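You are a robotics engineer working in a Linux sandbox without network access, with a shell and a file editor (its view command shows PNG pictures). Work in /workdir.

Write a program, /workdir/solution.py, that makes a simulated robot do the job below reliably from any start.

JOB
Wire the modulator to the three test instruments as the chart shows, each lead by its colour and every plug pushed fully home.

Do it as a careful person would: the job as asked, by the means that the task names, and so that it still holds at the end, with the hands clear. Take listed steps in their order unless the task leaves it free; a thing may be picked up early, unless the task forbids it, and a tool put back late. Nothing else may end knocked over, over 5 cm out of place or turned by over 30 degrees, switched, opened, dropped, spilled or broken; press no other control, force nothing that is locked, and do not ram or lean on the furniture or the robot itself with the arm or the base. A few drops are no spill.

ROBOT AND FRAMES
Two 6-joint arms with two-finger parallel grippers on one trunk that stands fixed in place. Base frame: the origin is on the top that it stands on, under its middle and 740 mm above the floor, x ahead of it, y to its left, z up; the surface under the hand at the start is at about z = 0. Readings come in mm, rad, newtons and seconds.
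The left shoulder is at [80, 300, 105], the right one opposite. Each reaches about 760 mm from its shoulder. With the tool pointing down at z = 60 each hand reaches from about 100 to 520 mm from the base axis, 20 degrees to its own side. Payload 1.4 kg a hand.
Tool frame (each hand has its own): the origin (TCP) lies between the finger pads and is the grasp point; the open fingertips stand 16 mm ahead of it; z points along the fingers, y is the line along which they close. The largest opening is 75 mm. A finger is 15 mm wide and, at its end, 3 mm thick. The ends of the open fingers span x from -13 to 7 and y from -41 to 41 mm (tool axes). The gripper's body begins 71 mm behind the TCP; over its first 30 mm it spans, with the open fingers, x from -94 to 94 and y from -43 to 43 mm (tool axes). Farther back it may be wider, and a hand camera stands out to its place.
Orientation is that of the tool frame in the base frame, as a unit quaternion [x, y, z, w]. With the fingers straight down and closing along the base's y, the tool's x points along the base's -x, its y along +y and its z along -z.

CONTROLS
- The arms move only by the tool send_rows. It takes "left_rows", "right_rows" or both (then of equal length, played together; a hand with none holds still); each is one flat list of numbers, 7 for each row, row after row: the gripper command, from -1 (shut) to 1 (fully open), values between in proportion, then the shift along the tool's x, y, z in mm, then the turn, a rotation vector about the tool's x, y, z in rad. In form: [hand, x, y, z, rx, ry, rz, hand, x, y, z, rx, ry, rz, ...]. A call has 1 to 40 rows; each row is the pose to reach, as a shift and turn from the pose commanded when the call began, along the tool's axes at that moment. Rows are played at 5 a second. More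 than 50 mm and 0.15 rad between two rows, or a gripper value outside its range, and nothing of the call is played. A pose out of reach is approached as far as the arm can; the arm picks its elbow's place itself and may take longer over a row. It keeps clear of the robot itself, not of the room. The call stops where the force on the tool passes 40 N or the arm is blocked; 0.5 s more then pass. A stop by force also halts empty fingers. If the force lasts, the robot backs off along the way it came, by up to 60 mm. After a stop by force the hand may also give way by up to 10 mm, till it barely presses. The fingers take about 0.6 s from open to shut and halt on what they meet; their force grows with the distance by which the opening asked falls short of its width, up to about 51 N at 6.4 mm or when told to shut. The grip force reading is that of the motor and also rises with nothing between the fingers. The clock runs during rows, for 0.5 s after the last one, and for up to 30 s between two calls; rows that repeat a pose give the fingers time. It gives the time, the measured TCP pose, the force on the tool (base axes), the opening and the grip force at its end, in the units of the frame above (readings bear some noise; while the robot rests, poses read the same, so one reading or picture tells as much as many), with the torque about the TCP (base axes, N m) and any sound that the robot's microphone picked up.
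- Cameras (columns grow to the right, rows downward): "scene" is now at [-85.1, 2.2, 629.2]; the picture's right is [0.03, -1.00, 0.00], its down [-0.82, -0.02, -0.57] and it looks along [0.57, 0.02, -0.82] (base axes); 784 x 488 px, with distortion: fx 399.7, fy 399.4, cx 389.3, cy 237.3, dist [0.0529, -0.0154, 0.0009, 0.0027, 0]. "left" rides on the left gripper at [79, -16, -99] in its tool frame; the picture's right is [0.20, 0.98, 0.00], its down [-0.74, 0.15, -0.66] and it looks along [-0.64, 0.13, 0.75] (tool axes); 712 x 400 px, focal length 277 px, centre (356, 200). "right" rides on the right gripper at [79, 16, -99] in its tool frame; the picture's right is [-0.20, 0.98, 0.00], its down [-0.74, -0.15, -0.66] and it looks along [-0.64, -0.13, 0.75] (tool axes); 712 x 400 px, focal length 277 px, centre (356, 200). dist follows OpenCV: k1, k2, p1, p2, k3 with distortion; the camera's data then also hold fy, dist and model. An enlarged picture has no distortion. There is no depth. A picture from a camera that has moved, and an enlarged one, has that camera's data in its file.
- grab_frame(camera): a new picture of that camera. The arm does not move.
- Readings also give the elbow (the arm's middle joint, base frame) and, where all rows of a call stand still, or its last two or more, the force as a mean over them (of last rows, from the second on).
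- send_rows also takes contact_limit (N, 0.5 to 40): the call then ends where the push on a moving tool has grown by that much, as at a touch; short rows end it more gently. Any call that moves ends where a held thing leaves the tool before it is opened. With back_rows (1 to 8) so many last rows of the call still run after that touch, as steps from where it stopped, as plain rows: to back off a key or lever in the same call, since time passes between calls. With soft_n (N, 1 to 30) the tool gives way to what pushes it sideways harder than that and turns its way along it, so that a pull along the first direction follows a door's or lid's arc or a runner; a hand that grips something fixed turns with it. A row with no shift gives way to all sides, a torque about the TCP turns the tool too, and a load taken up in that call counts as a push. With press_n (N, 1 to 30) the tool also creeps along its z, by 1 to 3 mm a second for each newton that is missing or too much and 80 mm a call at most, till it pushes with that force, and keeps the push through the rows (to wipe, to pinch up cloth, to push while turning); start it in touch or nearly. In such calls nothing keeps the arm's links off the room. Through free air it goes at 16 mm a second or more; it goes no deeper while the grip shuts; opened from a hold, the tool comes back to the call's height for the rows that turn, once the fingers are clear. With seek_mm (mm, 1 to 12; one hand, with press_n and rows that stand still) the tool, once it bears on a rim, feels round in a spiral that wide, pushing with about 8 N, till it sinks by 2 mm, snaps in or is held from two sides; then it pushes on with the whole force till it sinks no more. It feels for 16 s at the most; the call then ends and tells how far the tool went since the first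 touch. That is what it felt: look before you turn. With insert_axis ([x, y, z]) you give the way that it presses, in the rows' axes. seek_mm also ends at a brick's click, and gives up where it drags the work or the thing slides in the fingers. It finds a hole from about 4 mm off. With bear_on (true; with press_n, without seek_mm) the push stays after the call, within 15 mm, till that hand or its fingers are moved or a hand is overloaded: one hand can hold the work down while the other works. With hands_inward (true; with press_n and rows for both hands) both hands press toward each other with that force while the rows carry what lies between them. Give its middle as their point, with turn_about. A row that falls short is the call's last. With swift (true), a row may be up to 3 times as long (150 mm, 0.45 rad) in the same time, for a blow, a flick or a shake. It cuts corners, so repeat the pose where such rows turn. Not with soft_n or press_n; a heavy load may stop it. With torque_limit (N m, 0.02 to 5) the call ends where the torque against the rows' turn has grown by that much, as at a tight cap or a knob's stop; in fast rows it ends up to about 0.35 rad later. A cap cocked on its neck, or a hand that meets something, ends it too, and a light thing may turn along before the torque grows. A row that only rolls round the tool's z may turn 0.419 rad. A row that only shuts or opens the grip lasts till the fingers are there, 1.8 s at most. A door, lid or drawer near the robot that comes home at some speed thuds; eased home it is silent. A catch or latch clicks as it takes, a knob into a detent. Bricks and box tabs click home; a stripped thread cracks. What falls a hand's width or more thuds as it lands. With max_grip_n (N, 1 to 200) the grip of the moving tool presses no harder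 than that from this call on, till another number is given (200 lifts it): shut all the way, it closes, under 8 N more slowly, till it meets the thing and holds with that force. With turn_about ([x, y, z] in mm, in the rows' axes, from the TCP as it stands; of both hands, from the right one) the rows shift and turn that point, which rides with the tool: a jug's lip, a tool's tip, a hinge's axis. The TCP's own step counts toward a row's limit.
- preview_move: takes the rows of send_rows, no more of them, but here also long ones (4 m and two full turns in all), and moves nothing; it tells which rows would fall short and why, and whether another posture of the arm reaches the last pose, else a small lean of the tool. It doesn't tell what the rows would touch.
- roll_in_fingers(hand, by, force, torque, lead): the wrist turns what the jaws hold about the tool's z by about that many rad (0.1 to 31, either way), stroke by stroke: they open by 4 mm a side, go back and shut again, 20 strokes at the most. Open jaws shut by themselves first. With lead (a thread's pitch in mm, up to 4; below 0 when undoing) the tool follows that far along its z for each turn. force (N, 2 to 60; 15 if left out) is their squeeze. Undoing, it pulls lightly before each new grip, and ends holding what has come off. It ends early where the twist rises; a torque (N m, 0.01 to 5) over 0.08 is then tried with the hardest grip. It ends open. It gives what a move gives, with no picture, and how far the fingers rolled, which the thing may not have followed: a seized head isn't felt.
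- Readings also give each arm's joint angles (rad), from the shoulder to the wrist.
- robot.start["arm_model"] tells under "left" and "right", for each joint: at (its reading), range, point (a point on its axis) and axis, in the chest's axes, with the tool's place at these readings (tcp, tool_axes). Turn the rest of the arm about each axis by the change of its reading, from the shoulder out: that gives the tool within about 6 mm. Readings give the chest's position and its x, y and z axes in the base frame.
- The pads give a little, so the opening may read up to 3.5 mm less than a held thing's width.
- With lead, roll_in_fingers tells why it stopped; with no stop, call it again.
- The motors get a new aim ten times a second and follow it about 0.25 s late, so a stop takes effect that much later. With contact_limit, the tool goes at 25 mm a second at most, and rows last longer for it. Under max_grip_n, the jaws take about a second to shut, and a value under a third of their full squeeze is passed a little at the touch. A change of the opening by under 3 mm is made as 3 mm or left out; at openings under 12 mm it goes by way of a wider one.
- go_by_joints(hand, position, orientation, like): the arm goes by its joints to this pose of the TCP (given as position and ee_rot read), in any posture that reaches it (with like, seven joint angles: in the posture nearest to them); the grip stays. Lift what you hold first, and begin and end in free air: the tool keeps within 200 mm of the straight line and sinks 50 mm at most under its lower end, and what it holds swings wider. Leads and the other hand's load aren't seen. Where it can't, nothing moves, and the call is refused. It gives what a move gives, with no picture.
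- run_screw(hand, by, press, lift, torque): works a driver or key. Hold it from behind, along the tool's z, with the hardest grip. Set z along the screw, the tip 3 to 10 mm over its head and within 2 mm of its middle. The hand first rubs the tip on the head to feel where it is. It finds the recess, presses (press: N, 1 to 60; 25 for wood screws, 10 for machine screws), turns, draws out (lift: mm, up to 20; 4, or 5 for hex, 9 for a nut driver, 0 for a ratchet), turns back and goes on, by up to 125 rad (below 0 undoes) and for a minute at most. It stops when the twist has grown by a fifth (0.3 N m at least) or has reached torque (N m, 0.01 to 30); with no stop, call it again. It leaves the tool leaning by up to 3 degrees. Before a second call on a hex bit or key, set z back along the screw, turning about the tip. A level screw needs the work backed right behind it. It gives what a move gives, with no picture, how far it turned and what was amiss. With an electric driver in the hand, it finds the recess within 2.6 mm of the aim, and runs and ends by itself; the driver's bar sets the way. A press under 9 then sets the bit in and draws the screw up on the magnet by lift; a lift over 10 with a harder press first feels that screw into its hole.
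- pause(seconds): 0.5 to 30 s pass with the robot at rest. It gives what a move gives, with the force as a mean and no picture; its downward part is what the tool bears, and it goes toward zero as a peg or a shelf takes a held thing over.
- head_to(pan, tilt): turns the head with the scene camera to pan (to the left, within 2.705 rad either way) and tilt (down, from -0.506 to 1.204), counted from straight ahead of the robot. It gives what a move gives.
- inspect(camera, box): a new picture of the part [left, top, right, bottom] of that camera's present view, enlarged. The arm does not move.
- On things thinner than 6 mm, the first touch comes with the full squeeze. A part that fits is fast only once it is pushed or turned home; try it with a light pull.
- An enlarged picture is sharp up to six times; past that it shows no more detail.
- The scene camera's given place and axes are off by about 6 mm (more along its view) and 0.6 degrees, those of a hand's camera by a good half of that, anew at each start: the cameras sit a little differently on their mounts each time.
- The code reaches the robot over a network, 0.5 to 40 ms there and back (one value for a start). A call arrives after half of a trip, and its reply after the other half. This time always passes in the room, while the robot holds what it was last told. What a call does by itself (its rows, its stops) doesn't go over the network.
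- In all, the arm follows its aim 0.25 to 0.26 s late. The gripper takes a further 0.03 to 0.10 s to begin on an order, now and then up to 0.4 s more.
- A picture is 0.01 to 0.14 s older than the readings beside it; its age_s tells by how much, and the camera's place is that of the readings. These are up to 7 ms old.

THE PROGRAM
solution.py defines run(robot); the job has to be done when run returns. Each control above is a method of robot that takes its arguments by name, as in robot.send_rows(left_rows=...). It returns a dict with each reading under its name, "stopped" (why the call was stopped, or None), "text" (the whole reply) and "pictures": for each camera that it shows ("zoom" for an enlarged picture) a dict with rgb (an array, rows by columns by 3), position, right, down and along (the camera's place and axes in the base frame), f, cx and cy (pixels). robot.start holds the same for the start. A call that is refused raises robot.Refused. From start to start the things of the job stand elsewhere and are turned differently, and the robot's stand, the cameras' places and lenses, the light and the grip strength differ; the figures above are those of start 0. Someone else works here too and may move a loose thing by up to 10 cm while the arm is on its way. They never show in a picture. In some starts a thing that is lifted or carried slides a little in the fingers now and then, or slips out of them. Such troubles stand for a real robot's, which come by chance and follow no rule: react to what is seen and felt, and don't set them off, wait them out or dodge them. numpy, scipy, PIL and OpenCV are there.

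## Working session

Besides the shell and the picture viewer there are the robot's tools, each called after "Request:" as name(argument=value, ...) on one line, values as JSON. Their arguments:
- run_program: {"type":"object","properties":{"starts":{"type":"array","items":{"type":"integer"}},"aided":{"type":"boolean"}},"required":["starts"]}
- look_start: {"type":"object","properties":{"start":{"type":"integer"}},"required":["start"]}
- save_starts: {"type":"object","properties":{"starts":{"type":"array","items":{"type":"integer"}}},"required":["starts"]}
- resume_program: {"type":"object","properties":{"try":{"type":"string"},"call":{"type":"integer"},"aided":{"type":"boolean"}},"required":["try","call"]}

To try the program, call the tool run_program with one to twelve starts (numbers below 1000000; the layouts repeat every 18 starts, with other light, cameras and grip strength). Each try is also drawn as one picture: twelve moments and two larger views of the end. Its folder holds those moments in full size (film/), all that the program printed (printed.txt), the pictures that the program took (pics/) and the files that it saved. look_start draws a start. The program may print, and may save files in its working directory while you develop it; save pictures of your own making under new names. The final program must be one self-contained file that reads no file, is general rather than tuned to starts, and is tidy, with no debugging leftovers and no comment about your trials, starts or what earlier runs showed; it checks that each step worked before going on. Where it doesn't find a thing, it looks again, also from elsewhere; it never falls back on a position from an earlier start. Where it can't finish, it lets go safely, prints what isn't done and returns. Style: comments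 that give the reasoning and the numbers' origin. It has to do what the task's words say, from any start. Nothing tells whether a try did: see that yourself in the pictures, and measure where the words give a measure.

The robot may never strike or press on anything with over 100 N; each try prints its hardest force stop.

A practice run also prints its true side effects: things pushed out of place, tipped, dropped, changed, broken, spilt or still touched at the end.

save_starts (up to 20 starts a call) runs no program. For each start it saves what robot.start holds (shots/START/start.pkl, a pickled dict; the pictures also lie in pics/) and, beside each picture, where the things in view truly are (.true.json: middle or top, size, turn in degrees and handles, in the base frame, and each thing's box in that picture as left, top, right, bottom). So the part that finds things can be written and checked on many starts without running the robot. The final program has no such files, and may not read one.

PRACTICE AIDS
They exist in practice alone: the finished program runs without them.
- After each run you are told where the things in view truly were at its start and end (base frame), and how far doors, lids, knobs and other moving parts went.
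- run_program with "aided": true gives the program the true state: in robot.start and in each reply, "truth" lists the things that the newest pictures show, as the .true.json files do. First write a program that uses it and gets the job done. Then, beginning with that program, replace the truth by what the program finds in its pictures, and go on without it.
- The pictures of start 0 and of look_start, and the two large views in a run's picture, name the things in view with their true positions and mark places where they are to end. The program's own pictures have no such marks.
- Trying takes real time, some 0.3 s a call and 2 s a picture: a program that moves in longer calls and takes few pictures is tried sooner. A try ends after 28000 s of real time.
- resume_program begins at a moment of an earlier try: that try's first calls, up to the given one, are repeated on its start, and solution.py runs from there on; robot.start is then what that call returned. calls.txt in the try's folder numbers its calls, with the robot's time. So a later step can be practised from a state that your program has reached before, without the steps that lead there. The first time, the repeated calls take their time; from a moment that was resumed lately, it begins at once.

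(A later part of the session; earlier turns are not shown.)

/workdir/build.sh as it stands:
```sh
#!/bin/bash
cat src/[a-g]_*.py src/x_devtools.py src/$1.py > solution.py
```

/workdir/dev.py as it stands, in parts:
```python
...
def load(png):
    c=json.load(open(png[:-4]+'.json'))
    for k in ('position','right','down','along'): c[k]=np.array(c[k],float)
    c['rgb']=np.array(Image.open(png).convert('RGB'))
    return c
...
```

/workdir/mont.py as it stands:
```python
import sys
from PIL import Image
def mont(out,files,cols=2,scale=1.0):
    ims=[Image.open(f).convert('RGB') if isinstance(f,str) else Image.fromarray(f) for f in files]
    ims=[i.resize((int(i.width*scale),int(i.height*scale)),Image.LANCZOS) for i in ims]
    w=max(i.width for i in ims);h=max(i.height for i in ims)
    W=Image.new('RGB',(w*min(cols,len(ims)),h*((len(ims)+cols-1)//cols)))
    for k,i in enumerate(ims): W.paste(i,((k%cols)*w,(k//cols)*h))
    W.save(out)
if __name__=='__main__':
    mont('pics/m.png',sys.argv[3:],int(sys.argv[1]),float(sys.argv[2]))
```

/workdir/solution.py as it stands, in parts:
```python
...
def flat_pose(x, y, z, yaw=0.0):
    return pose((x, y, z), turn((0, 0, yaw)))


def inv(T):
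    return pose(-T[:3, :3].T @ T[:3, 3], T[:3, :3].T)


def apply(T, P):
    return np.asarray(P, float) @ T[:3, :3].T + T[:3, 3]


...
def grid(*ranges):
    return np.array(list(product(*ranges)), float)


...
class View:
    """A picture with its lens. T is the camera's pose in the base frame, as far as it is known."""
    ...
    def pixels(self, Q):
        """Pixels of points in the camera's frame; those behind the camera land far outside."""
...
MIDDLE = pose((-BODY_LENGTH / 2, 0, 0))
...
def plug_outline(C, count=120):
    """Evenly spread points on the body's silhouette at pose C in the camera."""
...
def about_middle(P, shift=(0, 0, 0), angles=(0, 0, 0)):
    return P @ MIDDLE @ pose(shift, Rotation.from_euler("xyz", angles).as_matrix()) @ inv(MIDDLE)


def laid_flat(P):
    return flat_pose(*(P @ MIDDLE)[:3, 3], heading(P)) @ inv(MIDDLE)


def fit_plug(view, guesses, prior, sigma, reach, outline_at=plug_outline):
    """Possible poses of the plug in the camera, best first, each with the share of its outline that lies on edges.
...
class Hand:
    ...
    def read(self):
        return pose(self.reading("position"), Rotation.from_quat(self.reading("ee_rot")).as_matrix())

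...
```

```bash
cd /workdir && sed -n 500,740p src/f_job.py; cat src/z_run.py; awk '$2>590 && $2<665' runs/043_start329/calls.txt | tr '\n' ';'
```

```text
                # The other end would stay out of reach, and is more easily drawn out while this one is still loose.
                move = self.pull(survey, self.loose_end(survey, end.colour, end.partner, end.plug)) or move
            if move:
                return move
        return None

    # ------------------------------------------------------------ picking up and putting down

    def find_plug(self, hand, colour, P, near):
        """The plug's pose from the hand's camera, looked for round P, and more widely if it is not there."""
        # Each search: the picture's radius (mm), the shifts (px) and turns (rad) tried, and the share of the outline needed.
        searches = ((22, 70, 0.05, 0.55), (30, 90, 0.3, 0.38)) if near else ((34, 80, 0.3, 0.5), (55, 140, 0.7, 0.45))
        for radius, reach, span, enough in searches:
            view = hand.look((P @ MIDDLE)[:3, 3], radius)
            C = inv(view.T) @ P
            if span < 0.1:
                guesses = [about_middle(C, (x, 0, 0), (0, pitch, yaw)) for x, pitch, yaw in grid((-5, 0, 5), *[(-span, 0, span)] * 2)]
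            else:
                # A twisted cord may keep the body rolled on one of its edges.
                C = inv(view.T) @ laid_flat(P)
                guesses = [about_middle(C, angles=(roll, pitch, yaw)) for yaw in np.linspace(-span, span, 9 if span < 0.5 else 15)
                           for roll, pitch in ((0, -0.15), (0, 0), (0, 0.15), (-0.4, 0), (0.4, 0), (np.pi / 4, 0))]
            for found, share in fit_plug(view, guesses, C, (0.3, 0.1, 0.3, 10, 10, 4), reach):
                same = near and gap(found @ MIDDLE, C @ MIDDLE)[0] < 9
                if share > enough and abs((view.T @ found @ MIDDLE)[2, 3] - BODY_HALF) < 15 and (same or has_colour(view, found, colour)):
                    return view.T @ found
        raise Setback("the plug is not where it was seen")

    def is_held(self, move):
        """The pads give: the 14 mm body reads about 12.8, or 14.3 over its edges, and the 5 mm cord 1.5 to 3."""
        least, most = (0.8, 7) if move.by_cord else (11.5, 15.5)
        return not move.hand.opening and least < move.hand.reading("grip_width") < most

    def straddle_cord(self, move):
        hand, G = move.hand, move.plug.pose @ move.grasp
        hand.opening = 36.0     # for the errors of the head's picture and of the arm together
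        hand.travel(shifted(G, (0, 0, 30)))
        hand.nudge(shifted(G, (0, 0, 8)))
        hand.touch_down(G)
        return move.plug.pose

    def straddle_plug(self, move):
        """Set the fingers round the plug; returns where it lies."""
        (colour, P, _), hand, grasp = move[:3]
        hand.opening = 30.0
        hand.travel(shifted(P @ grasp, (0, 0, HOVER)))
        P = self.find_plug(hand, colour, P, near=False)
        if self.clearance(laid_flat(P) @ grasp, 23) < 1:
            self.seen_close.append(laid_flat(P))
            raise Setback("there is no room for the fingers")
        hand.nudge(shifted(laid_flat(P) @ grasp, (0, 0, 15)))
        P = laid_flat(self.find_plug(hand, colour, P, near=True))
        # A narrow opening, so that a cord beside the plug stays outside the fingers.
        hand.opening = 23.0
        hand.nudge(shifted(P @ grasp, (0, 0, 5)))
        hand.nudge(P @ grasp)
        return P

    def pick(self, move):
        P = self.straddle_cord(move) if move.by_cord else self.straddle_plug(move)
        move.hand.grip(0.0)
        if not self.is_held(move):
            move.hand.grip(RELEASE_OPENING)
            raise Setback("the fingers did not close on it alone")
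        return P

    def draw_back(self, move):
        """A cord across the plug's nose would be carried off on the pin; 35 mm back, pin and nose are out from under it."""
        hand, back = move.hand, move.plug.pose[:3, :3] @ (-35, 0, 10)
        T = shifted(hand.tool(), back)
        if not move.by_cord and self.ease(hand, T) > MIN_SLACK and hand.reaches(T):
            hand.follow([shifted(hand.command, back)], step=15)

    def carry(self, move, goal):
        """As low as the way allows, so as not to strain the cord."""
        hand, load = move.hand, apply(inv(move.grasp), grid((-40, 0, PIN_LENGTH[move.plug.colour]), (0,), (-9, 7)))
        for height in (50 if move.by_cord else 70, 100, TRAVEL_HEIGHT + 10):
            if all(self.clearance(T, 14, load) > MIN_CLEARANCE for T in hand.route(hand.tool(), goal, height)):
                break
        # A plug that is drawn along may snag; 18 N is more than the joints' friction shows.
        hand.limits = {"contact_limit": 18} if move.draws else {}
        try:
            hand.travel(goal, height, step=22)
        finally:
            hand.limits = {}
        if not self.is_held(move):
            raise Setback("it has slipped")

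    def put_down(self, move, P):
        self.carry(move, shifted(P @ move.grasp, (0, 0, 12)))
        move.hand.nudge(shifted(P @ move.grasp, (0, 0, 4 if move.by_cord else 1)))
        move.hand.grip(RELEASE_OPENING)

    # ------------------------------------------------------------ plugging in

    def measure_held(self, hand):
        """The plug's pose in the tool frame, or None. The fingers fix its y and its yaw."""
        view = hand.look((hand.tool() @ inv(GRASP) @ MIDDLE)[:3, 3], 18)
        C, image = inv(GRASP @ hand.mount), against_mat(view)
        guesses = [about_middle(C, (x, 0, z), (roll, pitch, 0))
                   for x, z, roll, pitch in grid(range(-8, 9, 4), (-4, 0, 4), (0, np.pi / 4), np.linspace(-0.3, 0.3, 9))]
        for found, share in fit_plug(view, guesses, C, (0.5, 0.1, 0.005, 3, 0.1, 3), 35, lambda C: held_outline(C, hand.mount)):
            # A crease of the body or the gap between the fingers can pass for the outline. Only the true top
            # edge has the mat's hue above it and another below; the cases mirror that hue, but are much darker.
            D, outline = inv(C) @ found, held_outline(found, hand.mount)
            _, y, z = (outline[0] @ D[:3, :3].T).T
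            uv, inward = edge_frame(view, found, outline)
            above, below = (pixels_at(image, (uv + d * inward)[(z > 5) & (np.abs(y) < 5)]) for d in (-8, 12))
            edge = (np.ptp(above, axis=1) < 0.06) & (above[:, 1] > -0.8) & (np.ptp(below, axis=1) > 0.09)
            if share > 0.35 and edge.sum() > len(edge) / 2:
                # The pin is round, so only where it points counts.
                return inv(GRASP) @ pose(D[:3, 3], turn((0, -np.arcsin(D[2, 0]), 0)))
        return None

    def plug_in(self, move):
        hand, S = move.hand, self.socket(move.socket)
        held = inv(GRASP)
        self.carry(move, S @ CHECKPOINT @ GRASP)
        # A second and a third try aim a little off, in case the pin is not quite where it is measured.
        for retry, aside in enumerate((0, 0.9, -0.9)):
            # A cord on the mat behind the plug spoils the picture; then it is taken from elsewhere.
            for step, (x, y) in enumerate(((0, 0), (-12, 12), (-12, -12))):
                if retry or step:
                    hand.go(S @ pose((x, y, 0)) @ CHECKPOINT @ GRASP, step=20)
                measured = self.measure_held(hand)
                if measured is not None:
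                    held = measured
                    break
            if not self.is_held(move) or self.clearance(S @ inv(held), 14) < 1 or gap(GRASP @ held, np.eye(4))[1] > 0.33:
                raise Setback("the plug sits badly in the fingers")
            insertion = Insertion(hand, S @ pose((0, 0, aside)), held, PIN_LENGTH[move.plug.colour], self.sight)
            hand.go(*(S @ P @ inv(held) for P in APPROACH), insertion.aim(-16), step=20)
            insertion.enter()
            if insertion.drive_home():
                return self.leave_plugged(move)
        raise Setback("the plug does not go in")

    def leave_plugged(self, move):
        self.plugged[move.socket] = move.plug.colour
        move.hand.grip(RELEASE_OPENING)
        move.hand.follow([move.hand.command @ pose((0, 0, -45))], step=15)

    def take_in_socket(self, move):
        hand, G = move.hand, move.plug.pose @ GRASP
        hand.opening = RELEASE_OPENING
        hand.travel(G @ pose((0, 0, -45)))
        for back in (45, 20, 6, 0):
            self.sight(hand)
            hand.nudge(G @ pose((0, 0, -back)))
        hand.grip(0.0)
        if not self.is_held(move):
            hand.grip(RELEASE_OPENING)
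            raise Setback("the fingers did not close on it alone")

    def press_again(self, move):
        """Push home a plug that its cord has drawn a little way out."""
        self.take_in_socket(move)
        hand = move.hand
        Insertion(hand, self.socket(move.socket), inv(hand.tool()) @ move.plug.pose, PIN_LENGTH[move.plug.colour], self.sight).seat()
        self.leave_plugged(move)

    # ------------------------------------------------------------ the whole

    def withdraw(self, move, lay):
        """After a setback: back away from the fronts, and lay a held plug down where it was taken."""
        hand = move.hand
        try:
            ahead = apply(inv(self.row), hand.tool()[:3, 3])[0] + 75
            if lay is not None and ahead > 0:
                hand.follow([shifted(hand.command, -ahead * self.row[:3, 0])], step=10)
            if lay is not None and self.is_held(move):
                self.put_down(move, lay)
        except Setback as setback:
            print(f"While withdrawing: {setback}")
        if not hand.opening:
            hand.grip(RELEASE_OPENING)

    def make(self, move):
        lay = None
        self.made.append(move)
        try:
            if move.socket in self.plugged:
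                self.press_again(move)
            else:
                lay = self.pick(move)
                self.draw_back(move)
                if move.socket is None:
                    self.put_down(move, move.spot)
                else:
                    self.plug_in(move)
        except Setback as setback:
            print(f"The {move.plug.colour} {'cord' if move.by_cord else 'plug'}: {setback}")
            self.failures.append(move)
            self.withdraw(move, lay)
        self.park(move.hand)

    def next_move(self):
        """The loose plugs come first, since their cords may still tug at those that are in."""
        self.check_seats()
        if len(self.plugged) < len(self.serves):
            for move in filter(None, map(self.best_move, self.surveys())):
                return move
            if self.failures:
                # Nothing else is left, and what has failed before may work now.
                self.failures.clear()
                return self.next_move()
        for k, out in self.proud.items():
            plug = Plug(self.plugged[k], self.socket(k) @ pose((-out, 0, 0)), 1.0)
            if sum(gap(move.plug.pose, plug.pose)[0] < 10 for move in self.made) < (3 if out > CAUGHT else 1):
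                return Move(plug, max(self.serves[k], key=lambda hand: hand.side * plug.pose[1, 3]), GRASP, socket=k)
        return None

    def work(self):
        self.prepare()
        for move in islice(iter(self.next_move, None), MAX_MOVES):
            self.make(move)

    def let_go(self):
        """Open both hands and take them out of the way, as far as that can be done."""
        for hand in self.hands:
            try:
                hand.grip(max(hand.opening, RELEASE_OPENING))
                self.park(hand)
            except Setback as setback:
                print(f"The {hand.name} hand stays where it is: {setback}")

    def report(self):
        if not self.wiring:
            print("Not done: no lead is plugged in.")
        for colour in self.wiring or ():
            missing = [k + 1 for k in self.open_sockets(colour)]
            print(f"Not done: no {colour} plug in socket {missing}, counted from the left." if missing else f"The {colour} lead is in.")
        for k, out in self.proud.items():
            print(f"{'Not done' if out > CAUGHT else 'In doubt'}: the plug in socket {k + 1} seems to stand out by {out:.1f} mm.")


def run(robot):
    job = Job(robot)
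    try:
        job.work()
    except (Setback, robot.Refused) as trouble:
        print(f"Stopping: {trouble}")
        job.let_go()
    job.report()
565 592.5 s preview_move;566 596.3 s send_rows;567 596.3 s inspect;568 598.7 s send_rows;569 598.7 s inspect;570 600.0 s send_rows;571 600.9 s send_rows;572 602.4 s send_rows;573 602.5 s preview_move;574 604.0 s send_rows;575 608.9 s send_rows;576 609.0 s inspect;577 612.5 s send_rows;578 612.5 s grab_frame;579 614.0 s send_rows;580 614.0 s grab_frame;581 615.5 s send_rows;582 615.5 s grab_frame;583 616.8 s send_rows;584 616.8 s grab_frame;585 618.2 s send_rows;586 618.3 s grab_frame;587 619.7 s send_rows;588 619.7 s grab_frame;589 621.2 s send_rows;590 621.2 s grab_frame;591 622.7 s send_rows;592 622.7 s grab_frame;593 624.1 s send_rows;594 624.1 s grab_frame;595 625.6 s send_rows;596 625.6 s grab_frame;597 627.2 s send_rows;598 628.4 s send_rows;599 629.5 s send_rows;600 630.6 s send_rows;601 632.7 s send_rows;602 634.3 s send_rows;603 636.0 s send_rows;604 639.3 s send_rows;605 639.3 s inspect;606 639.6 s inspect;607 639.9 s inspect;608 640.2 s inspect;609 640.5 s inspect;610 640.7 s inspect;611 640.9 s inspect;612 640.9 s inspect;613 643.4 s preview_move;614 646.7 s send_rows;615 646.8 s inspect;616 648.9 s send_rows;617 648.9 s inspect;618 649.2 s inspect;619 651.6 s send_rows;620 652.5 s send_rows;621 653.5 s pause;622 657.5 s send_rows;623 657.5 s inspect;624 657.7 s inspect;625 657.9 s inspect;626 658.2 s inspect;627 658.5 s inspect;628 658.8 s inspect;629 659.1 s inspect;630 659.1 s inspect;631 661.6 s preview_move;632 664.5 s send_rows;633 664.5 s inspect;
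```

```bash
cd /workdir && cat t_f.py t_re.py | head -90; ls runs/043_start329/pics | grep png | awk -F_ '$1>=640 && $1<=730' | tr '\n' ' '; cat src/c_plug.py
```

```text
# pictures of a final-build run: run lo hi kind(scene zooms 's', hand 'h') step
import sys,json,glob,cv2,numpy as np
from mont import mont
run,lo,hi,kind=sys.argv[1],int(sys.argv[2]),int(sys.argv[3]),sys.argv[4];step=int(sys.argv[5]) if len(sys.argv)>5 else 1
out=[]
for f in sorted(glob.glob(f'runs/{run}/pics/*.json'),key=lambda f:int(f.split('/')[-1].split('_')[0])):
    n=int(f.split('/')[-1].split('_')[0])
    if not lo<=n<=hi: continue
    j=json.load(open(f));j=j.get('camera',j) if isinstance(j.get('camera'),dict) else j
    z=j['position'][2];zoom='zoom' in f
    k='s' if z>550 and zoom and j['f']<1700 else 'e' if z>550 else 'z' if zoom else 'h'
    if k in kind: out.append((n,k,f[:-4]+'png'))
out=out[::step];print([(n,k) for n,k,_ in out])
ims=[]
for n,k,f in out[:20]:
    im=cv2.imread(f)[...,::-1]
    if k in 'hz': im=im[::-1,::-1]
    im=cv2.resize(np.ascontiguousarray(im),(400,240));cv2.putText(im,str(n),(5,25),0,.8,(255,255,0),2);ims.append(im)
mont('pics/m.png',ims,4,.9)
# offline replay of the surveys of final-build runs (pictures) and dev runs (log)
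import sys,time,json,glob,os
exec(open('t_plan.py').read().split("if __name__")[0])
def PV(f):
    j=json.load(open(f[:-3]+'json'));j['rgb']=cv2.imread(f)[...,::-1];return View(j)
def parked(run):
    i=int(run.split('start')[1])%18
    job=Job(Fake(pickle.load(open(f'shots/{i}/start.pkl','rb'))))
    for h in job.hands:
        T=flat_pose(290,h.side*360,370,h.side*0.28)@pose(R=leaning(1.1));q=h.chain.solve(T)
        job.readings.update({h.name+'_position':T[:3,3],h.name+'_ee_rot':Rotation.from_matrix(T[:3,:3]).as_quat(),h.name+'_joint angles':np.insert(q,2,0)});h.command=T;h.opening=26
    job.wiring=dict(yellow=(0,3),white=(1,2),red=(4,7),black=(5,8));return job
def states(run):
    """(n, job, survey) for each survey from the head"""
    job=parked(run);col={k:c for c,s in job.wiring.items() for k in s}
    def ready(row):
        job.row=row
        if not job.serves:
            for k in col: job.serves[k]=[h for h in job.hands if job.can_serve(h,k)]
    if os.path.exists(f'runs/{run}/log.pkl'):
        T=[l for l in log(run) if l['tag']=='tile']
        for g in sorted({l['group'] for l in T}):
            G=[l for l in T if l['group']==g]
            if len(G)!=2: continue
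            ready(G[0]['row']);job.plugged=dict(G[0]['plugged']);yield g,job,lambda:Survey(job.row,[V(l) for l in G],G[0]['spheres'])
        return
    fs=sorted(glob.glob(f'runs/{run}/pics/*.png'),key=lambda f:int(f.split('/')[-1].split('_')[0]));num=lambda f:int(f.split('/')[-1].split('_')[0])
    ready(locate_row(PV([f for f in fs if 'scene' in f][1])))
    sph=sum((h.spheres(True) for h in job.hands),[(np.zeros(3),65)]);seats={};last=0;wide=[]
    for f in fs:
        if 'zoom' not in f or num(f)<20: continue
        j=json.load(open(f[:-3]+'json'))
        if j['position'][2]<550: continue
        if num(f)>last+1: seats={};wide=[]
        last=num(f)
        if j['f']>1700:
            v=PV(f);k=min(col,key=lambda k:np.linalg.norm(v.project(apply(job.row,(-10,SOCKET_Y[k],SOCKET_Z)))-v.size/2));seats[k]=col[k]
        else:
            wide.append(f)
            if len(wide)==2 and j['along'][2]>-.86:
                job.plugged=dict(seats);yield num(f),job,lambda:Survey(job.row,[PV(w) for w in wide],sph)
def top(sv,job=None,scale=1):
    im=np.full(sv.seen.shape+(3,),(60,110,80),np.float32)*np.where(sv.seen,1,.5)[...,None]
    for c,rgb in dict(yellow=(255,220,0),white=(255,255,255),red=(255,40,40),black=(0,0,0)).items():
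        s=sv.shares[c].clip(0,1)[...,None];im=im*(1-s)+s*np.array(rgb)
    return np.ascontiguousarray(im.astype(np.uint8)[::-1,::-1])
def px(z): return np.stack([AREA[1,1]-np.imag(z),AREA[1,0]-np.real(z)],-1).astype(np.int32)
def tell(m,job):
    if m is None: return None
    p=job.flat(m.plug.pose@MIDDLE)[0];s=f"{'CORD ' if m.by_cord else 'tow ' if m.draws else ''}{m.plug.colour} {m.hand.name[0]} ({p.real:.0f},{p.imag:.0f})->"
    if m.spot is None: return s+str(m.socket)
    g=job.flat(m.spot@MIDDLE)[0];return s+f"({g.real:.0f},{g.imag:.0f})"
641_right.png 650_zoom.png 651_zoom.png 652_zoom.png 653_zoom.png 654_zoom.png 655_zoom.png 656_zoom.png 657_zoom.png 661_zoom.png 663_zoom.png 664_zoom.png 669_zoom.png 670_zoom.png 671_zoom.png 672_zoom.png 673_zoom.png 674_zoom.png 675_zoom.png 676_zoom.png 679_zoom.png 681_zoom.png 688_zoom.png 690_right.png 693_right.png 695_right.png 697_right.png 699_right.png 701_right.png 703_right.png 713_zoom.png 714_zoom.png 715_zoom.png 716_zoom.png 717_zoom.png 718_zoom.png 719_zoom.png 720_zoom.png 721_zoom.png 724_zoom.png 726_zoom.png 727_zoom.png 

# ---------------------------------------------------------------- the plugs

# Plug frame: origin in the middle of the body's front face, x along the pin, z up. All four kinds have
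# the same body, a box with faceted round edges, and differ in the pin (sizes measured from pictures).
BODY_LENGTH, BODY_HALF, BODY_ROUNDING = 28.0, 7.0, 3.0
PIN_LENGTH = {"yellow": 14.0, "white": 14.0, "red": 9.0, "black": 9.0}
MIDDLE = pose((-BODY_LENGTH / 2, 0, 0))


def body_vertices():
    facets = unit(np.array(list(product((0, 1), repeat=3))[1:], float))
    corner = np.array([BODY_LENGTH / 2, BODY_HALF, BODY_HALF]) + BODY_ROUNDING * (facets - 1)
    return apply(MIDDLE, np.concatenate([corner * signs for signs in product((1, -1), repeat=3)]))


BODY = body_vertices()


def plug_outline(C, count=120):
    """Evenly spread points on the body's silhouette at pose C in the camera."""
    Q = apply(C, BODY)
    xy = (1000 * Q[:, :2] / Q[:, 2:]).astype(np.float32)
    hull = cv2.convexHull(xy, returnPoints=False)[:, 0]
    hull = np.r_[hull, hull[0]]
    marks = np.r_[0, np.cumsum(np.linalg.norm(np.diff(xy[hull], axis=0), axis=1))]
    s = (np.arange(count) + 0.5) / count * marks[-1]
    k = np.searchsorted(marks, s) - 1
    a, b = BODY[hull[k]], BODY[hull[k + 1]]
    P = a + (b - a) * ((s - marks[k]) / (marks[k + 1] - marks[k]))[:, None]
    return P, unit(b - a), unit(MIDDLE[:3, 3] - P)


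def held_outline(C, mount):
    """The part of a held plug's silhouette that the finger on the camera's side does not hide."""
    outline = plug_outline(C)
    P = apply(mount @ C, outline[0])
    x, y, z = (P + np.arange(2.0, 50)[:, None, None] * unit(mount[:3, 3] - P)).transpose(2, 0, 1)
    into_finger = y * np.sign(mount[1, 3]) - BODY_HALF + 0.5
    hidden = (into_finger > 0) & (into_finger < finger_thickness(z)) & (x < FINGER_REAR + 1) & (z < FINGER_END + 1)
    return tuple(part[~hidden.any(0)] for part in outline)


def about_middle(P, shift=(0, 0, 0), angles=(0, 0, 0)):
    return P @ MIDDLE @ pose(shift, Rotation.from_euler("xyz", angles).as_matrix()) @ inv(MIDDLE)


def laid_flat(P):
    return flat_pose(*(P @ MIDDLE)[:3, 3], heading(P)) @ inv(MIDDLE)


def fit_plug(view, guesses, prior, sigma, reach, outline_at=plug_outline):
    """Possible poses of the plug in the camera, best first, each with the share of its outline that lies on edges.

    The glossy sides mirror the mat, so the silhouette is told by its sharpness and not by its colour.
    """
    image = np.log(blur(view.rgb, 0.7) + 10)
    fits = [fit_outline(view, image, outline_at, C, prior, sigma, (7, 5, 3, 2, 2), 0.012, MIDDLE[:3, 3])
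            for C in best_shifts(view, image, outline_at, guesses, reach)[:8]]
    return sorted(((C, good.mean()) for C, good, _ in fits), key=lambda fit: -fit[1])


def pixels_at(image, uv):
    return np.stack([map_coordinates(channel, uv.T[::-1] - 0.5, order=1, mode="nearest") for channel in image.transpose(2, 0, 1)], -1)


def standing_out(view, row, k):
    """How far the plug in socket k stands out, from an enlarged scene picture; None if there is no plug."""
    C, S = inv(view.T) @ row, pose((0, SOCKET_Y[k], SOCKET_Z))
    # The camera's given place is least sure along its line of sight.
    guesses = [shifted(C, d * unit(apply(C, S[:3, 3]))) for d in range(-24, 25, 6)]
    C = fit_row(view, guesses, None, (0.005,) * 3 + (5,) * 3, S[:3, 3], 12)[0] @ S
    image, outs, scores = np.log(blur(view.rgb, 0.7) + 10), np.arange(-0.5, 8, 0.1), []
    # The pin is round, so the body may be rolled. Every place is tried, since the fronts have edges close by.
    for P in (C @ pose(R=turn((roll, 0, 0))) for roll in np.arange(-0.7, 0.85, 0.1)):
        outline = plug_outline(P)
        uv, n = view.pixels(apply(P, outline[0] - outs[:, None, None] * (1, 0, 0))), edge_frame(view, P, outline)[1]
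        step = np.linalg.norm(pixels_at(image, uv + n) - pixels_at(image, uv - n), axis=-1)
        scores.append((step / (step + 0.14)).mean(0))
    scores = np.max(scores, 0)
    # From above, this part of the body hides some of the even grey plate below the socket.
    body, *beside = (np.median(pixels_at(image, view.pixels(apply(C, grid(range(-12, -8), y + np.arange(-4, 5), (0,))))), 0)
                     for y in (0, -17, 17))
    # An empty socket scores up to 0.44, and a plug from 0.5.
    there = scores.max() > 0.5 or all(np.abs(body - plate).max() > 0.2 for plate in beside)
    return outs[scores.argmax()] if there else None
```

```bash
cd /workdir && cat > t_fp.py <<'EOF'
import sys,json,cv2,numpy as np
exec(open('solution.py').read())
from mont import mont
def PV(f):
    j=json.load(open(f[:-3]+'json'));j['rgb']=cv2.imread(f)[...,::-1];return View(j)
ims=[]
for n in (661,663,664,679,681,724,726,727,744,746):
    f=f'runs/043_start329/pics/{n}_zoom.png';v=PV(f)
    print(n,v.T[:3,3].round(0),v.f.round())
    im=np.ascontiguousarray(v.rgb.astype(np.uint8)[::-1,::-1]);cv2.putText(im,str(n),(5,45),0,1.5,(255,255,0),3);ims.append(im)
mont('pics/m.png',ims,4,.55)
EOF
python t_fp.py
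```

```text
661 [ 215. -271.  104.] [907. 907.]
663 [ 214. -287.   55.] [1340. 1340.]
664 [ 214. -287.   55.] [988. 988.]
679 [ 279. -249.  101.] [904. 904.]
681 [ 279. -251.   59.] [1366. 1366.]
724 [ 186. -245.  100.] [904. 904.]
726 [ 184. -254.   59.] [1349. 1349.]
727 [ 184. -254.   59.] [988. 988.]
744 [ 185. -245.  101.] [907. 907.]
746 [ 184. -255.   58.] [1340. 1340.]
```

View /workdir/pics/m.png

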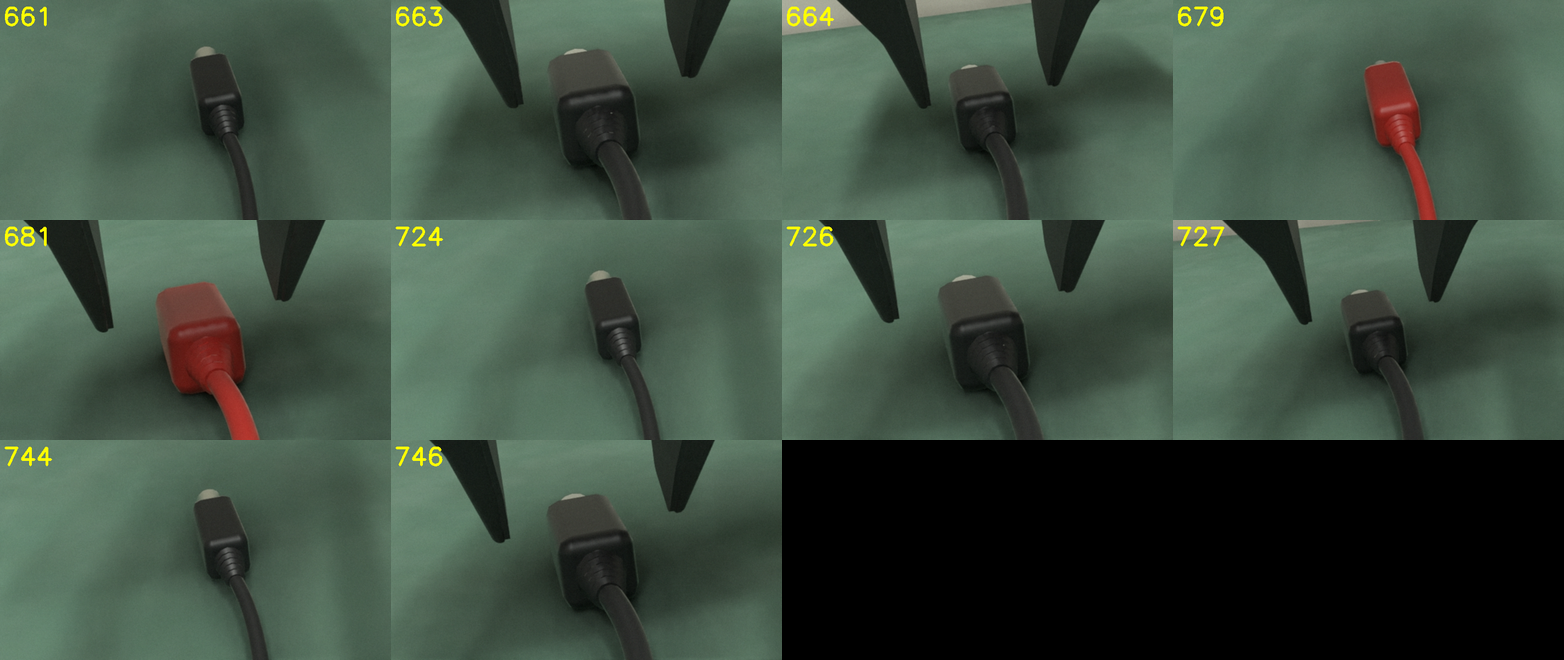

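```bash
cd /workdir && cat > t_fp.py <<'EOF'
import sys,json,cv2,numpy as np
exec(open('solution.py').read())
from mont import mont
def PV(f):
    j=json.load(open(f[:-3]+'json'));j['rgb']=cv2.imread(f)[...,::-1];return View(j)
def search(view,P,reach,span):
    C=inv(view.T)@P
    if span<0.1: guesses=[about_middle(C,(x,0,0),(0,pitch,yaw)) for x,pitch,yaw in grid((-5,0,5),*[(-span,0,span)]*2)]
    else:
        C=inv(view.T)@laid_flat(P)
        guesses=[about_middle(C,angles=(roll,pitch,yaw)) for yaw in np.linspace(-span,span,9 if span<0.5 else 15) for roll,pitch in ((0,-0.15),(0,0),(0,0.15),(-0.4,0),(0.4,0),(np.pi/4,0))]
    return fit_plug(view,guesses,C,(0.3,0.1,0.3,10,10,4),reach)
ims=[]
def show(view,fits,n):
    im=np.ascontiguousarray((255*(view.rgb/255)**.6).astype(np.uint8))
    for k,(C,s) in enumerate(fits[:4]):
        print('  ',n,round(s,2),(view.T@C@MIDDLE)[:3,3].round(1),Rotation.from_matrix((view.T@C)[:3,:3]).as_euler('xyz').round(2))
    for u,v in view.pixels(apply(fits[0][0],plug_outline(fits[0][0])[0])): cv2.circle(im,(int(u),int(v)),1,(255,255,0),-1)
    im=np.ascontiguousarray(im[::-1,::-1]);cv2.putText(im,str(n),(5,45),0,1.5,(255,255,0),3);ims.append(im)
for a,b,c in ((661,663,664),(724,726,727),(744,746,None)):
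    v=PV(f'runs/043_start329/pics/{a}_zoom.png')
    d=v.T[:3,2];p=v.T[:3,3]+d*(7-v.T[2,3])/d[2]
    best=max((search(v,flat_pose(*p,np.arctan2(d[1],d[0])+e)@inv(MIDDLE),80,.3) for e in (-.3,0,.3)),key=lambda f:f[0][1]);show(v,best,a)
    P=v.T@best[0][0]
    v=PV(f'runs/043_start329/pics/{b}_zoom.png');show(v,search(v,P,70,.05),b)
    if c: v=PV(f'runs/043_start329/pics/{c}_zoom.png');show(v,search(v,P,90,.3),c)
mont('pics/m.png',ims,3,.7)
EOF
python t_fp.py
```

```text
   661 0.0 [ 229.2 -685.2    7. ] [ 0.    0.   -1.84]
   661 0.0 [ 229.2 -685.2    7. ] [ 0.    0.   -1.84]
   661 0.0 [ 229.2 -685.2    7. ] [ 0.    0.   -1.84]
   661 0.0 [ 229.2 -685.2    7. ] [ 0.    0.   -1.84]
   663 0.0 [ 229.2 -685.2    7. ] [ 0.    0.   -1.84]
   663 0.0 [ 229.2 -685.2    7. ] [ 0.    0.   -1.84]
   663 0.0 [ 229.2 -685.2    7. ] [ 0.    0.   -1.84]
   663 0.0 [ 229.2 -685.2    7. ] [ 0.    0.   -1.84]
   664 0.41 [ 246.6 -651.2  -16.2] [-0.13  0.16 -2.24]
   664 0.41 [ 246.3 -650.8  -16.1] [-0.14  0.15 -2.3 ]
   664 0.41 [ 246.1 -650.4  -16. ] [-0.15  0.14 -2.33]
   664 0.41 [ 246.3 -650.8  -16.1] [-0.14  0.15 -2.3 ]
   724 0.0 [ 270.3 -627.8    7. ] [ 0.    0.   -1.65]
   724 0.0 [ 270.3 -627.8    7. ] [ 0.    0.   -1.65]
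   724 0.0 [ 270.3 -627.8    7. ] [ 0.    0.   -1.65]
   724 0.0 [ 270.3 -627.8    7. ] [ 0.    0.   -1.65]
   726 0.0 [ 270.3 -627.8    7. ] [ 0.    0.   -1.65]
   726 0.0 [ 270.3 -627.8    7. ] [ 0.    0.   -1.65]
   726 0.0 [ 270.3 -627.8    7. ] [ 0.    0.   -1.65]
   726 0.0 [ 270.3 -627.8    7. ] [ 0.    0.   -1.65]
   727 0.34 [ 296.7 -596.4   -6.8] [-0.1   0.16 -2.14]
   727 0.34 [ 296.7 -596.4   -6.8] [-0.1   0.16 -2.14]
   727 0.34 [ 296.7 -596.4   -6.8] [-0.1   0.16 -2.14]
   727 0.32 [ 296.7 -596.4   -6.8] [-0.11  0.16 -2.16]
   744 0.0 [ 272.6 -629.     7. ] [ 0.    0.   -1.65]
   744 0.0 [ 272.6 -629.     7. ] [ 0.    0.   -1.65]
   744 0.0 [ 272.6 -629.     7. ] [ 0.    0.   -1.65]
   744 0.0 [ 272.6 -629.     7. ] [ 0.    0.   -1.65]
   746 0.0 [ 272.6 -629.     7. ] [-0.    0.   -1.65]
   746 0.0 [ 272.6 -629.     7. ] [-0.    0.   -1.65]
   746 0.0 [ 272.6 -629.     7. ] [-0.    0.   -1.65]
   746 0.0 [ 272.6 -629.     7. ] [-0.    0.   -1.65]
```

View /workdir/pics/m.png

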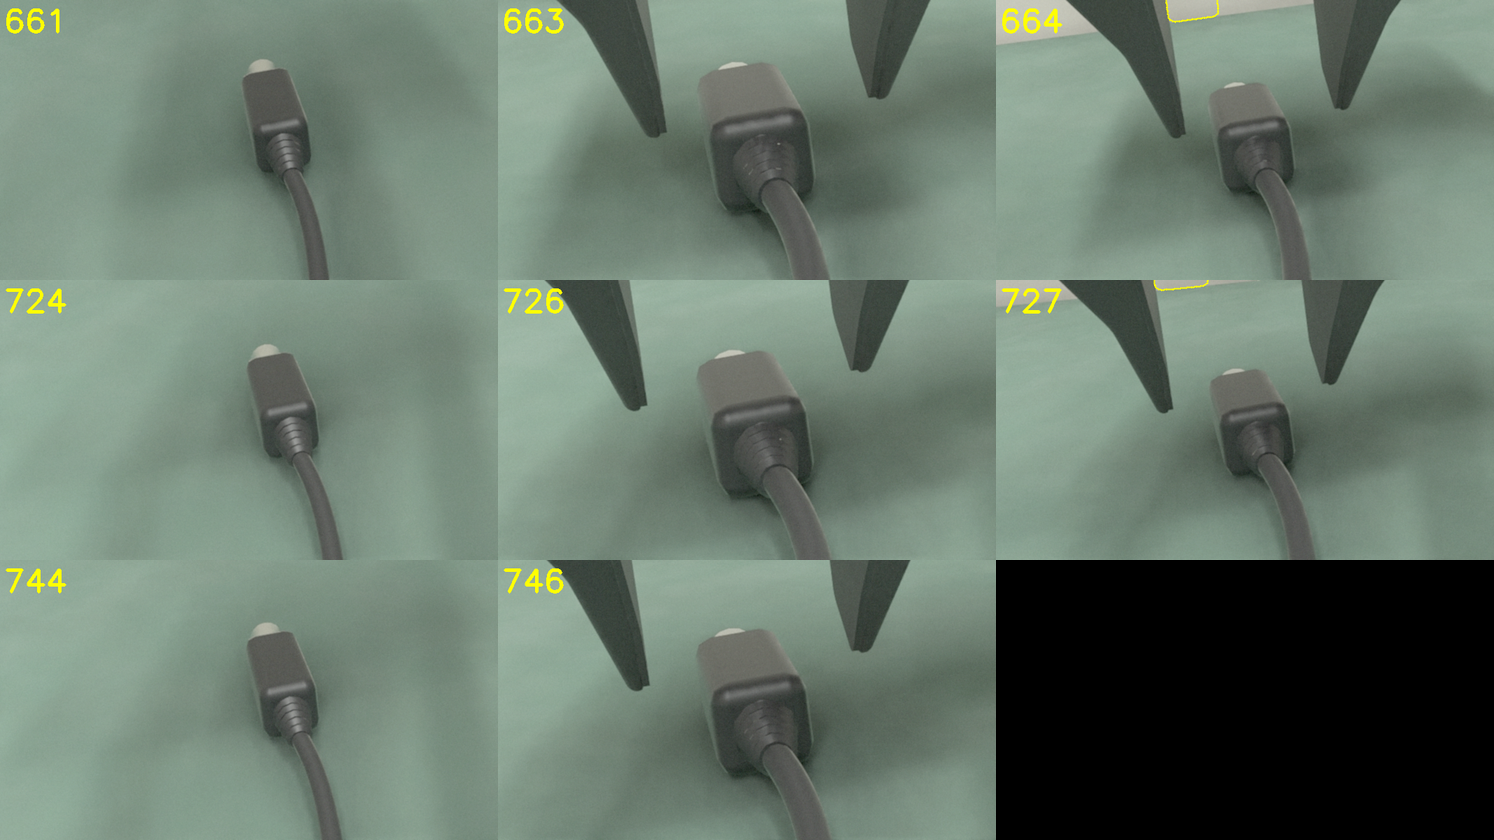

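```bash
cd /workdir && sed -i 's|d=v.T\[:3,2\];p=|d=v.T[:3,:3]@np.r_[(v.size/2-v.centre)/v.f,1];p=|' t_fp.py && python t_fp.py
```

```text
   661 0.69 [ 218.4 -422.    -2.5] [-0.05 -0.01 -1.46]
   661 0.68 [ 218.4 -422.7   -2.9] [-0.03 -0.01 -1.46]
   661 0.46 [ 218.4 -410.5    3.8] [ 0.03 -0.08 -1.5 ]
   661 0.41 [ 218.1 -406.6    5.3] [-0.05 -0.2  -1.5 ]
   663 0.53 [ 2.184e+02 -4.233e+02 -3.000e-01] [-0.02 -0.02 -1.47]
   663 0.51 [ 218.4 -424.2   -0.8] [-0.01 -0.05 -1.47]
   663 0.5 [ 2.184e+02 -4.235e+02 -4.000e-01] [-0.02 -0.02 -1.47]
   663 0.5 [ 2.184e+02 -4.234e+02 -3.000e-01] [-0.02 -0.02 -1.47]
   664 0.62 [ 2.184e+02 -4.233e+02 -3.000e-01] [-0.03 -0.02 -1.48]
   664 0.59 [ 2.184e+02 -4.232e+02 -2.000e-01] [-0.03 -0.02 -1.48]
   664 0.58 [ 217.7 -424.2   -2.5] [-0.01  0.16 -1.55]
   664 0.58 [ 2.184e+02 -4.233e+02 -3.000e-01] [-0.03 -0.02 -1.47]
   724 0.74 [ 217.3 -386.9   -0.5] [-0.01  0.04 -1.23]
   724 0.7 [ 2.173e+02 -3.868e+02 -3.000e-01] [-0.02  0.04 -1.23]
   724 0.47 [ 215.3 -377.7    4.2] [-0.01 -0.06 -1.28]
   724 0.42 [ 214.2 -373.7    6.2] [-0.01 -0.12 -1.32]
   726 0.68 [ 217.7 -386.5    1.7] [-0.    0.08 -1.23]
   726 0.68 [ 217.7 -386.5    1.7] [-0.    0.08 -1.24]
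   726 0.58 [ 217.9 -387.3    0.7] [-0.01 -0.   -1.23]
   726 0.51 [ 218.7 -390.6   -0.6] [-0.01 -0.02 -1.21]
   727 0.59 [ 2.179e+02 -3.873e+02 -1.000e-01] [-0.01 -0.09 -1.23]
   727 0.52 [ 218.9 -391.7   -1. ] [-0.02 -0.03 -1.22]
   727 0.52 [ 217.9 -387.4   -0.6] [-0.01 -0.14 -1.23]
   727 0.51 [ 218.6 -391.5   -0.9] [-0.02 -0.02 -1.25]
   744 0.71 [ 217.4 -385.7   -0.4] [-0.02 -0.01 -1.23]
   744 0.7 [ 217.4 -385.9   -0.5] [-0.02 -0.01 -1.23]
   744 0.48 [ 215.1 -375.5    5.8] [-0.02 -0.02 -1.29]
   744 0.43 [ 214.3 -372.1    7. ] [ 0.03 -0.12 -1.32]
   746 0.64 [ 2.185e+02 -3.895e+02 -2.000e-01] [-0.01  0.01 -1.21]
   746 0.57 [ 219.  -391.8   -1.5] [-0.01 -0.06 -1.2 ]
   746 0.56 [ 218.9 -391.2   -1.2] [-0.01 -0.04 -1.2 ]
   746 0.56 [ 218.9 -391.2   -1.2] [-0.01 -0.04 -1.2 ]
```

View /workdir/pics/m.png

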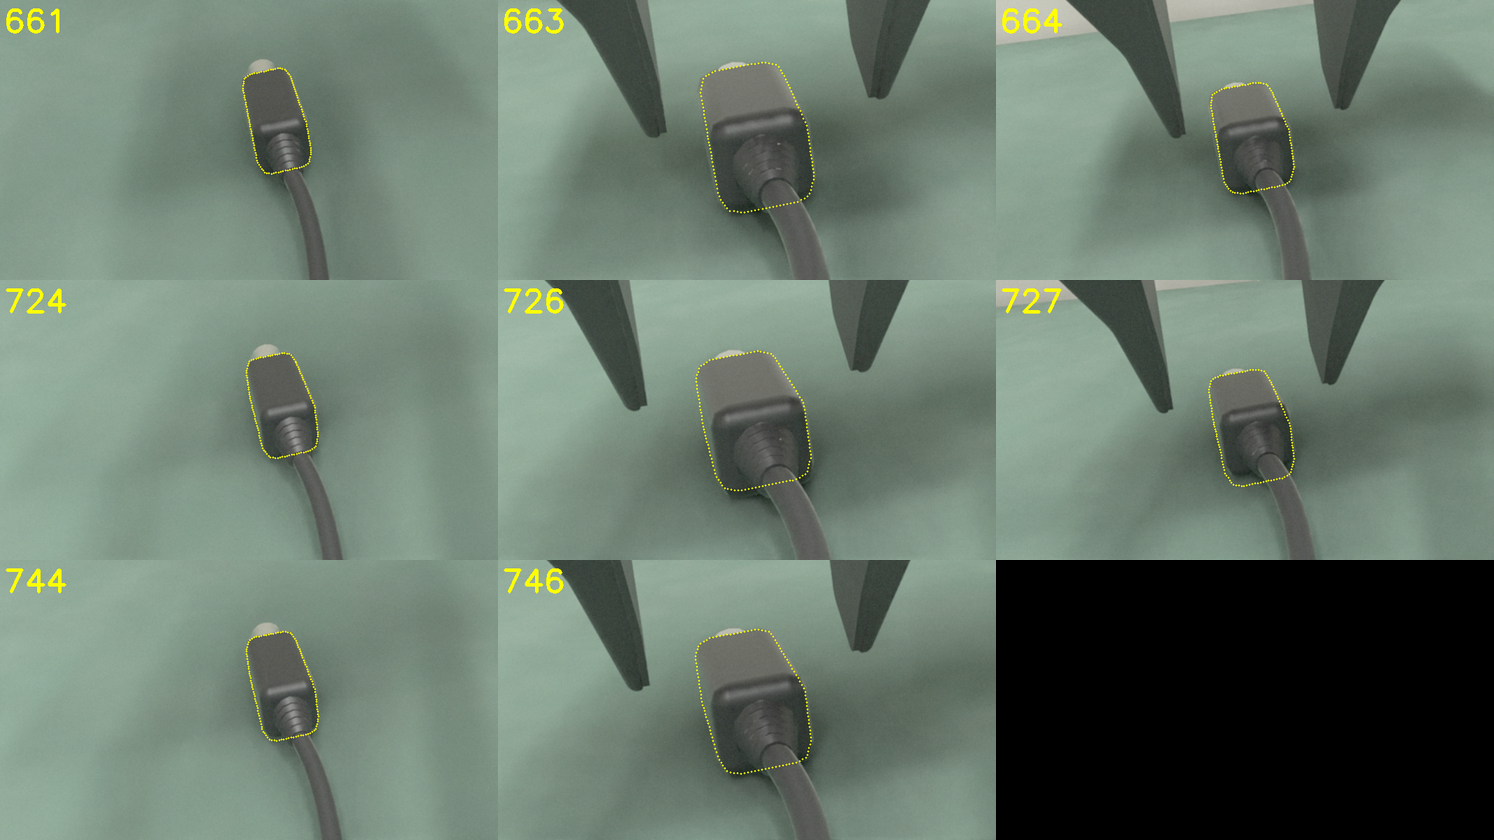

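```bash
cd /workdir && cat > solution.py <<'EOF'
import numpy as np
from scipy.spatial.transform import Rotation
def run(robot):
    s=robot.start
    for k in ('t','right_position','right_contact_force','right_moment','right_grip_width','right_joint angles','stopped'):
        print(k,s.get(k))
    R=Rotation.from_quat(s['right_ee_rot']).as_matrix();print(R.round(3));print('tip',(np.array(s['right_position'])+R@(0,0,16)).round(1))
    print(s.get('text','')[:300])
    robot.grab_frame(camera='right')
EOF
```

```text
(no output)
```

Request:
resume_program(try="043_start329", call=619)

```text
start 329: the program ran to its end; ended at 652 s after 1 calls; force stops 2, the hardest at 40 N; side effects: none; picture: runs/044_start329/film.png
truly, at the start (base frame, mm): yellow lead middle [286.0, 85.0, 4.0]; yellow plug middle [258.0, 319.0, 7.0], turned -2.0 degrees; yellow plug middle [368.0, -131.0, 7.0], turned -139.0 degrees; white lead middle [159.0, 15.0, 3.0]; white plug middle [190.0, 248.0, 7.0], turned -23.0 degrees; white plug middle [167.0, -220.0, 7.0], turned -163.0 degrees; red lead middle [310.0, 0.0, 3.0]; red plug middle [298.0, 232.0, 7.0], turned -10.0 degrees; red plug middle [357.0, -224.0, 7.0], turned -147.0 degrees; black lead middle [220.0, -17.0, 3.0]; black plug middle [238.0, 215.0, 7.0], turned -20.0 degrees; black plug middle [238.0, -248.0, 7.0], turned -160.0 degrees; reject tray middle [345.0, 415.0, 14.0], turned -90.0 degrees; red thumb nut middle [278.0, 542.0, 110.0], turned -90.0 degrees; spacer sleeve middle [278.0, 542.0, 85.0], turned -90.0 degrees; charger middle [310.0, 600.0, 56.0], turned -90.0 degrees
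truly, at the end (base frame, mm): yellow lead middle [346.0, 176.0, 37.0]; yellow plug middle [388.0, 232.0, 40.0], turned 91.0 degrees; yellow plug middle [387.0, 53.0, 40.0], turned -91.0 degrees; white lead middle [263.0, 138.0, 20.0]; white plug middle [388.0, 176.0, 40.0], turned -91.0 degrees; white plug middle [388.0, 95.0, 40.0], turned -90.0 degrees; red lead middle [295.0, -162.0, 11.0]; red plug middle [386.0, 11.0, 40.0], turned -90.0 degrees; red plug middle [317.0, -387.0, 7.0], turned -157.0 degrees; black lead middle [259.0, -195.0, 11.0]; black plug middle [386.0, -31.0, 40.0], turned -90.0 degrees; black plug middle [214.0, -420.0, 7.0], turned -173.0 degrees; red thumb nut middle [278.0, 542.0, 110.0], turned -90.0 degrees; spacer sleeve middle [278.0, 542.0, 85.0], turned -90.0 degrees; new capacitor middle [230.0, 450.0, 29.0], turned -90.0 degrees; slotted guard middle [278.0, 600.0, 95.0], turned -90.0 degrees
t 651.6
right_position [213.2, -413.1, 12.2]
right_contact_force [-4.1, 9.0, 26.2]
right_moment [0.05, -0.27, 0.12]
right_grip_width 22.5
right_joint angles [-0.311, -0.361, 0.0, 2.609, 0.724, 2.178, 1.227]
stopped None
[[ 0.008  0.999 -0.043]
 [ 0.81  -0.032 -0.585]
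 [-0.586 -0.03  -0.81 ]]
tip [ 212.5 -422.5   -0.8]
t: 651.6
left_position: [284.9, 360.1, 381.4]
left_ee_rot: [-0.088, 0.831, 0.076, 0.544]
left_contact_force: [0.1, 0.4, 0.1]
left_moment: [-0.01, -0.02, 0.01]
left_grip_width: 25.7
left_grasp_force: 0.2
left_joint angles: [-0.271, -0.604, 0.0, 1.531, 1.054, 1.545, -0.044]
left_elbow: [-65.0, 265.0,
```

Request:
resume_program(try="043_start329", call=620)

```text
start 329: the program ran to its end; ended at 653 s after 1 calls; force stops 1, the hardest at 66 N; side effects: none; picture: runs/045_start329/film.png
truly, at the start (base frame, mm): yellow lead middle [286.0, 85.0, 4.0]; yellow plug middle [258.0, 319.0, 7.0], turned -2.0 degrees; yellow plug middle [368.0, -131.0, 7.0], turned -139.0 degrees; white lead middle [159.0, 15.0, 3.0]; white plug middle [190.0, 248.0, 7.0], turned -23.0 degrees; white plug middle [167.0, -220.0, 7.0], turned -163.0 degrees; red lead middle [310.0, 0.0, 3.0]; red plug middle [298.0, 232.0, 7.0], turned -10.0 degrees; red plug middle [357.0, -224.0, 7.0], turned -147.0 degrees; black lead middle [220.0, -17.0, 3.0]; black plug middle [238.0, 215.0, 7.0], turned -20.0 degrees; black plug middle [238.0, -248.0, 7.0], turned -160.0 degrees; reject tray middle [345.0, 415.0, 14.0], turned -90.0 degrees; red thumb nut middle [278.0, 542.0, 110.0], turned -90.0 degrees; spacer sleeve middle [278.0, 542.0, 85.0], turned -90.0 degrees; charger middle [310.0, 600.0, 56.0], turned -90.0 degrees
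truly, at the end (base frame, mm): yellow lead middle [346.0, 176.0, 37.0]; yellow plug middle [388.0, 232.0, 40.0], turned 91.0 degrees; yellow plug middle [387.0, 53.0, 40.0], turned -91.0 degrees; white lead middle [263.0, 138.0, 20.0]; white plug middle [388.0, 176.0, 40.0], turned -91.0 degrees; white plug middle [388.0, 95.0, 40.0], turned -90.0 degrees; red lead middle [295.0, -162.0, 11.0]; red plug middle [386.0, 11.0, 40.0], turned -90.0 degrees; red plug middle [317.0, -387.0, 7.0], turned -157.0 degrees; black lead middle [259.0, -195.0, 11.0]; black plug middle [386.0, -31.0, 40.0], turned -90.0 degrees; black plug middle [214.0, -420.0, 7.0], turned -173.0 degrees; red thumb nut middle [278.0, 542.0, 110.0], turned -90.0 degrees; spacer sleeve middle [278.0, 542.0, 85.0], turned -90.0 degrees; new capacitor middle [230.0, 450.0, 29.0], turned -90.0 degrees; slotted guard middle [278.0, 600.0, 95.0], turned -90.0 degrees
t 652.5
right_position [213.2, -413.1, 13.0]
right_contact_force [0.2, 5.9, 14.7]
right_moment [-0.01, -0.16, 0.06]
right_grip_width 22.7
right_joint angles [-0.309, -0.365, 0.0, 2.606, 0.728, 2.18, 1.223]
stopped stopped in row 3 (right hand): the force on the tool passed its limit at 66 N (the readings are from after the stop); the commanded pose is now the measured one
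[[ 0.003  0.999 -0.041]
 [ 0.809 -0.027 -0.587]
 [-0.588 -0.031 -0.808]]
tip [ 2.125e+02 -4.225e+02  1.000e-01]
t: 652.5
left_position: [285.0, 360.1, 381.4]
left_ee_rot: [-0.088, 0.831, 0.075, 0.544]
left_contact_force: [0.0, 0.4, -0.1]
left_moment: [0.0, 0.0, 0.01]
left_grip_width: 25.7
left_grasp_force: 0.2
left_joint angles: [-0.271, -0.604, 0.0, 1.531, 1.054, 1.545, -0.044]
left_elbow: [-65.0, 265.0, 322
```

```bash
cd /workdir && cp solution_042.py solution.py; ls runs | tail -3
```

```text
043_start346
044_start329
045_start329
```

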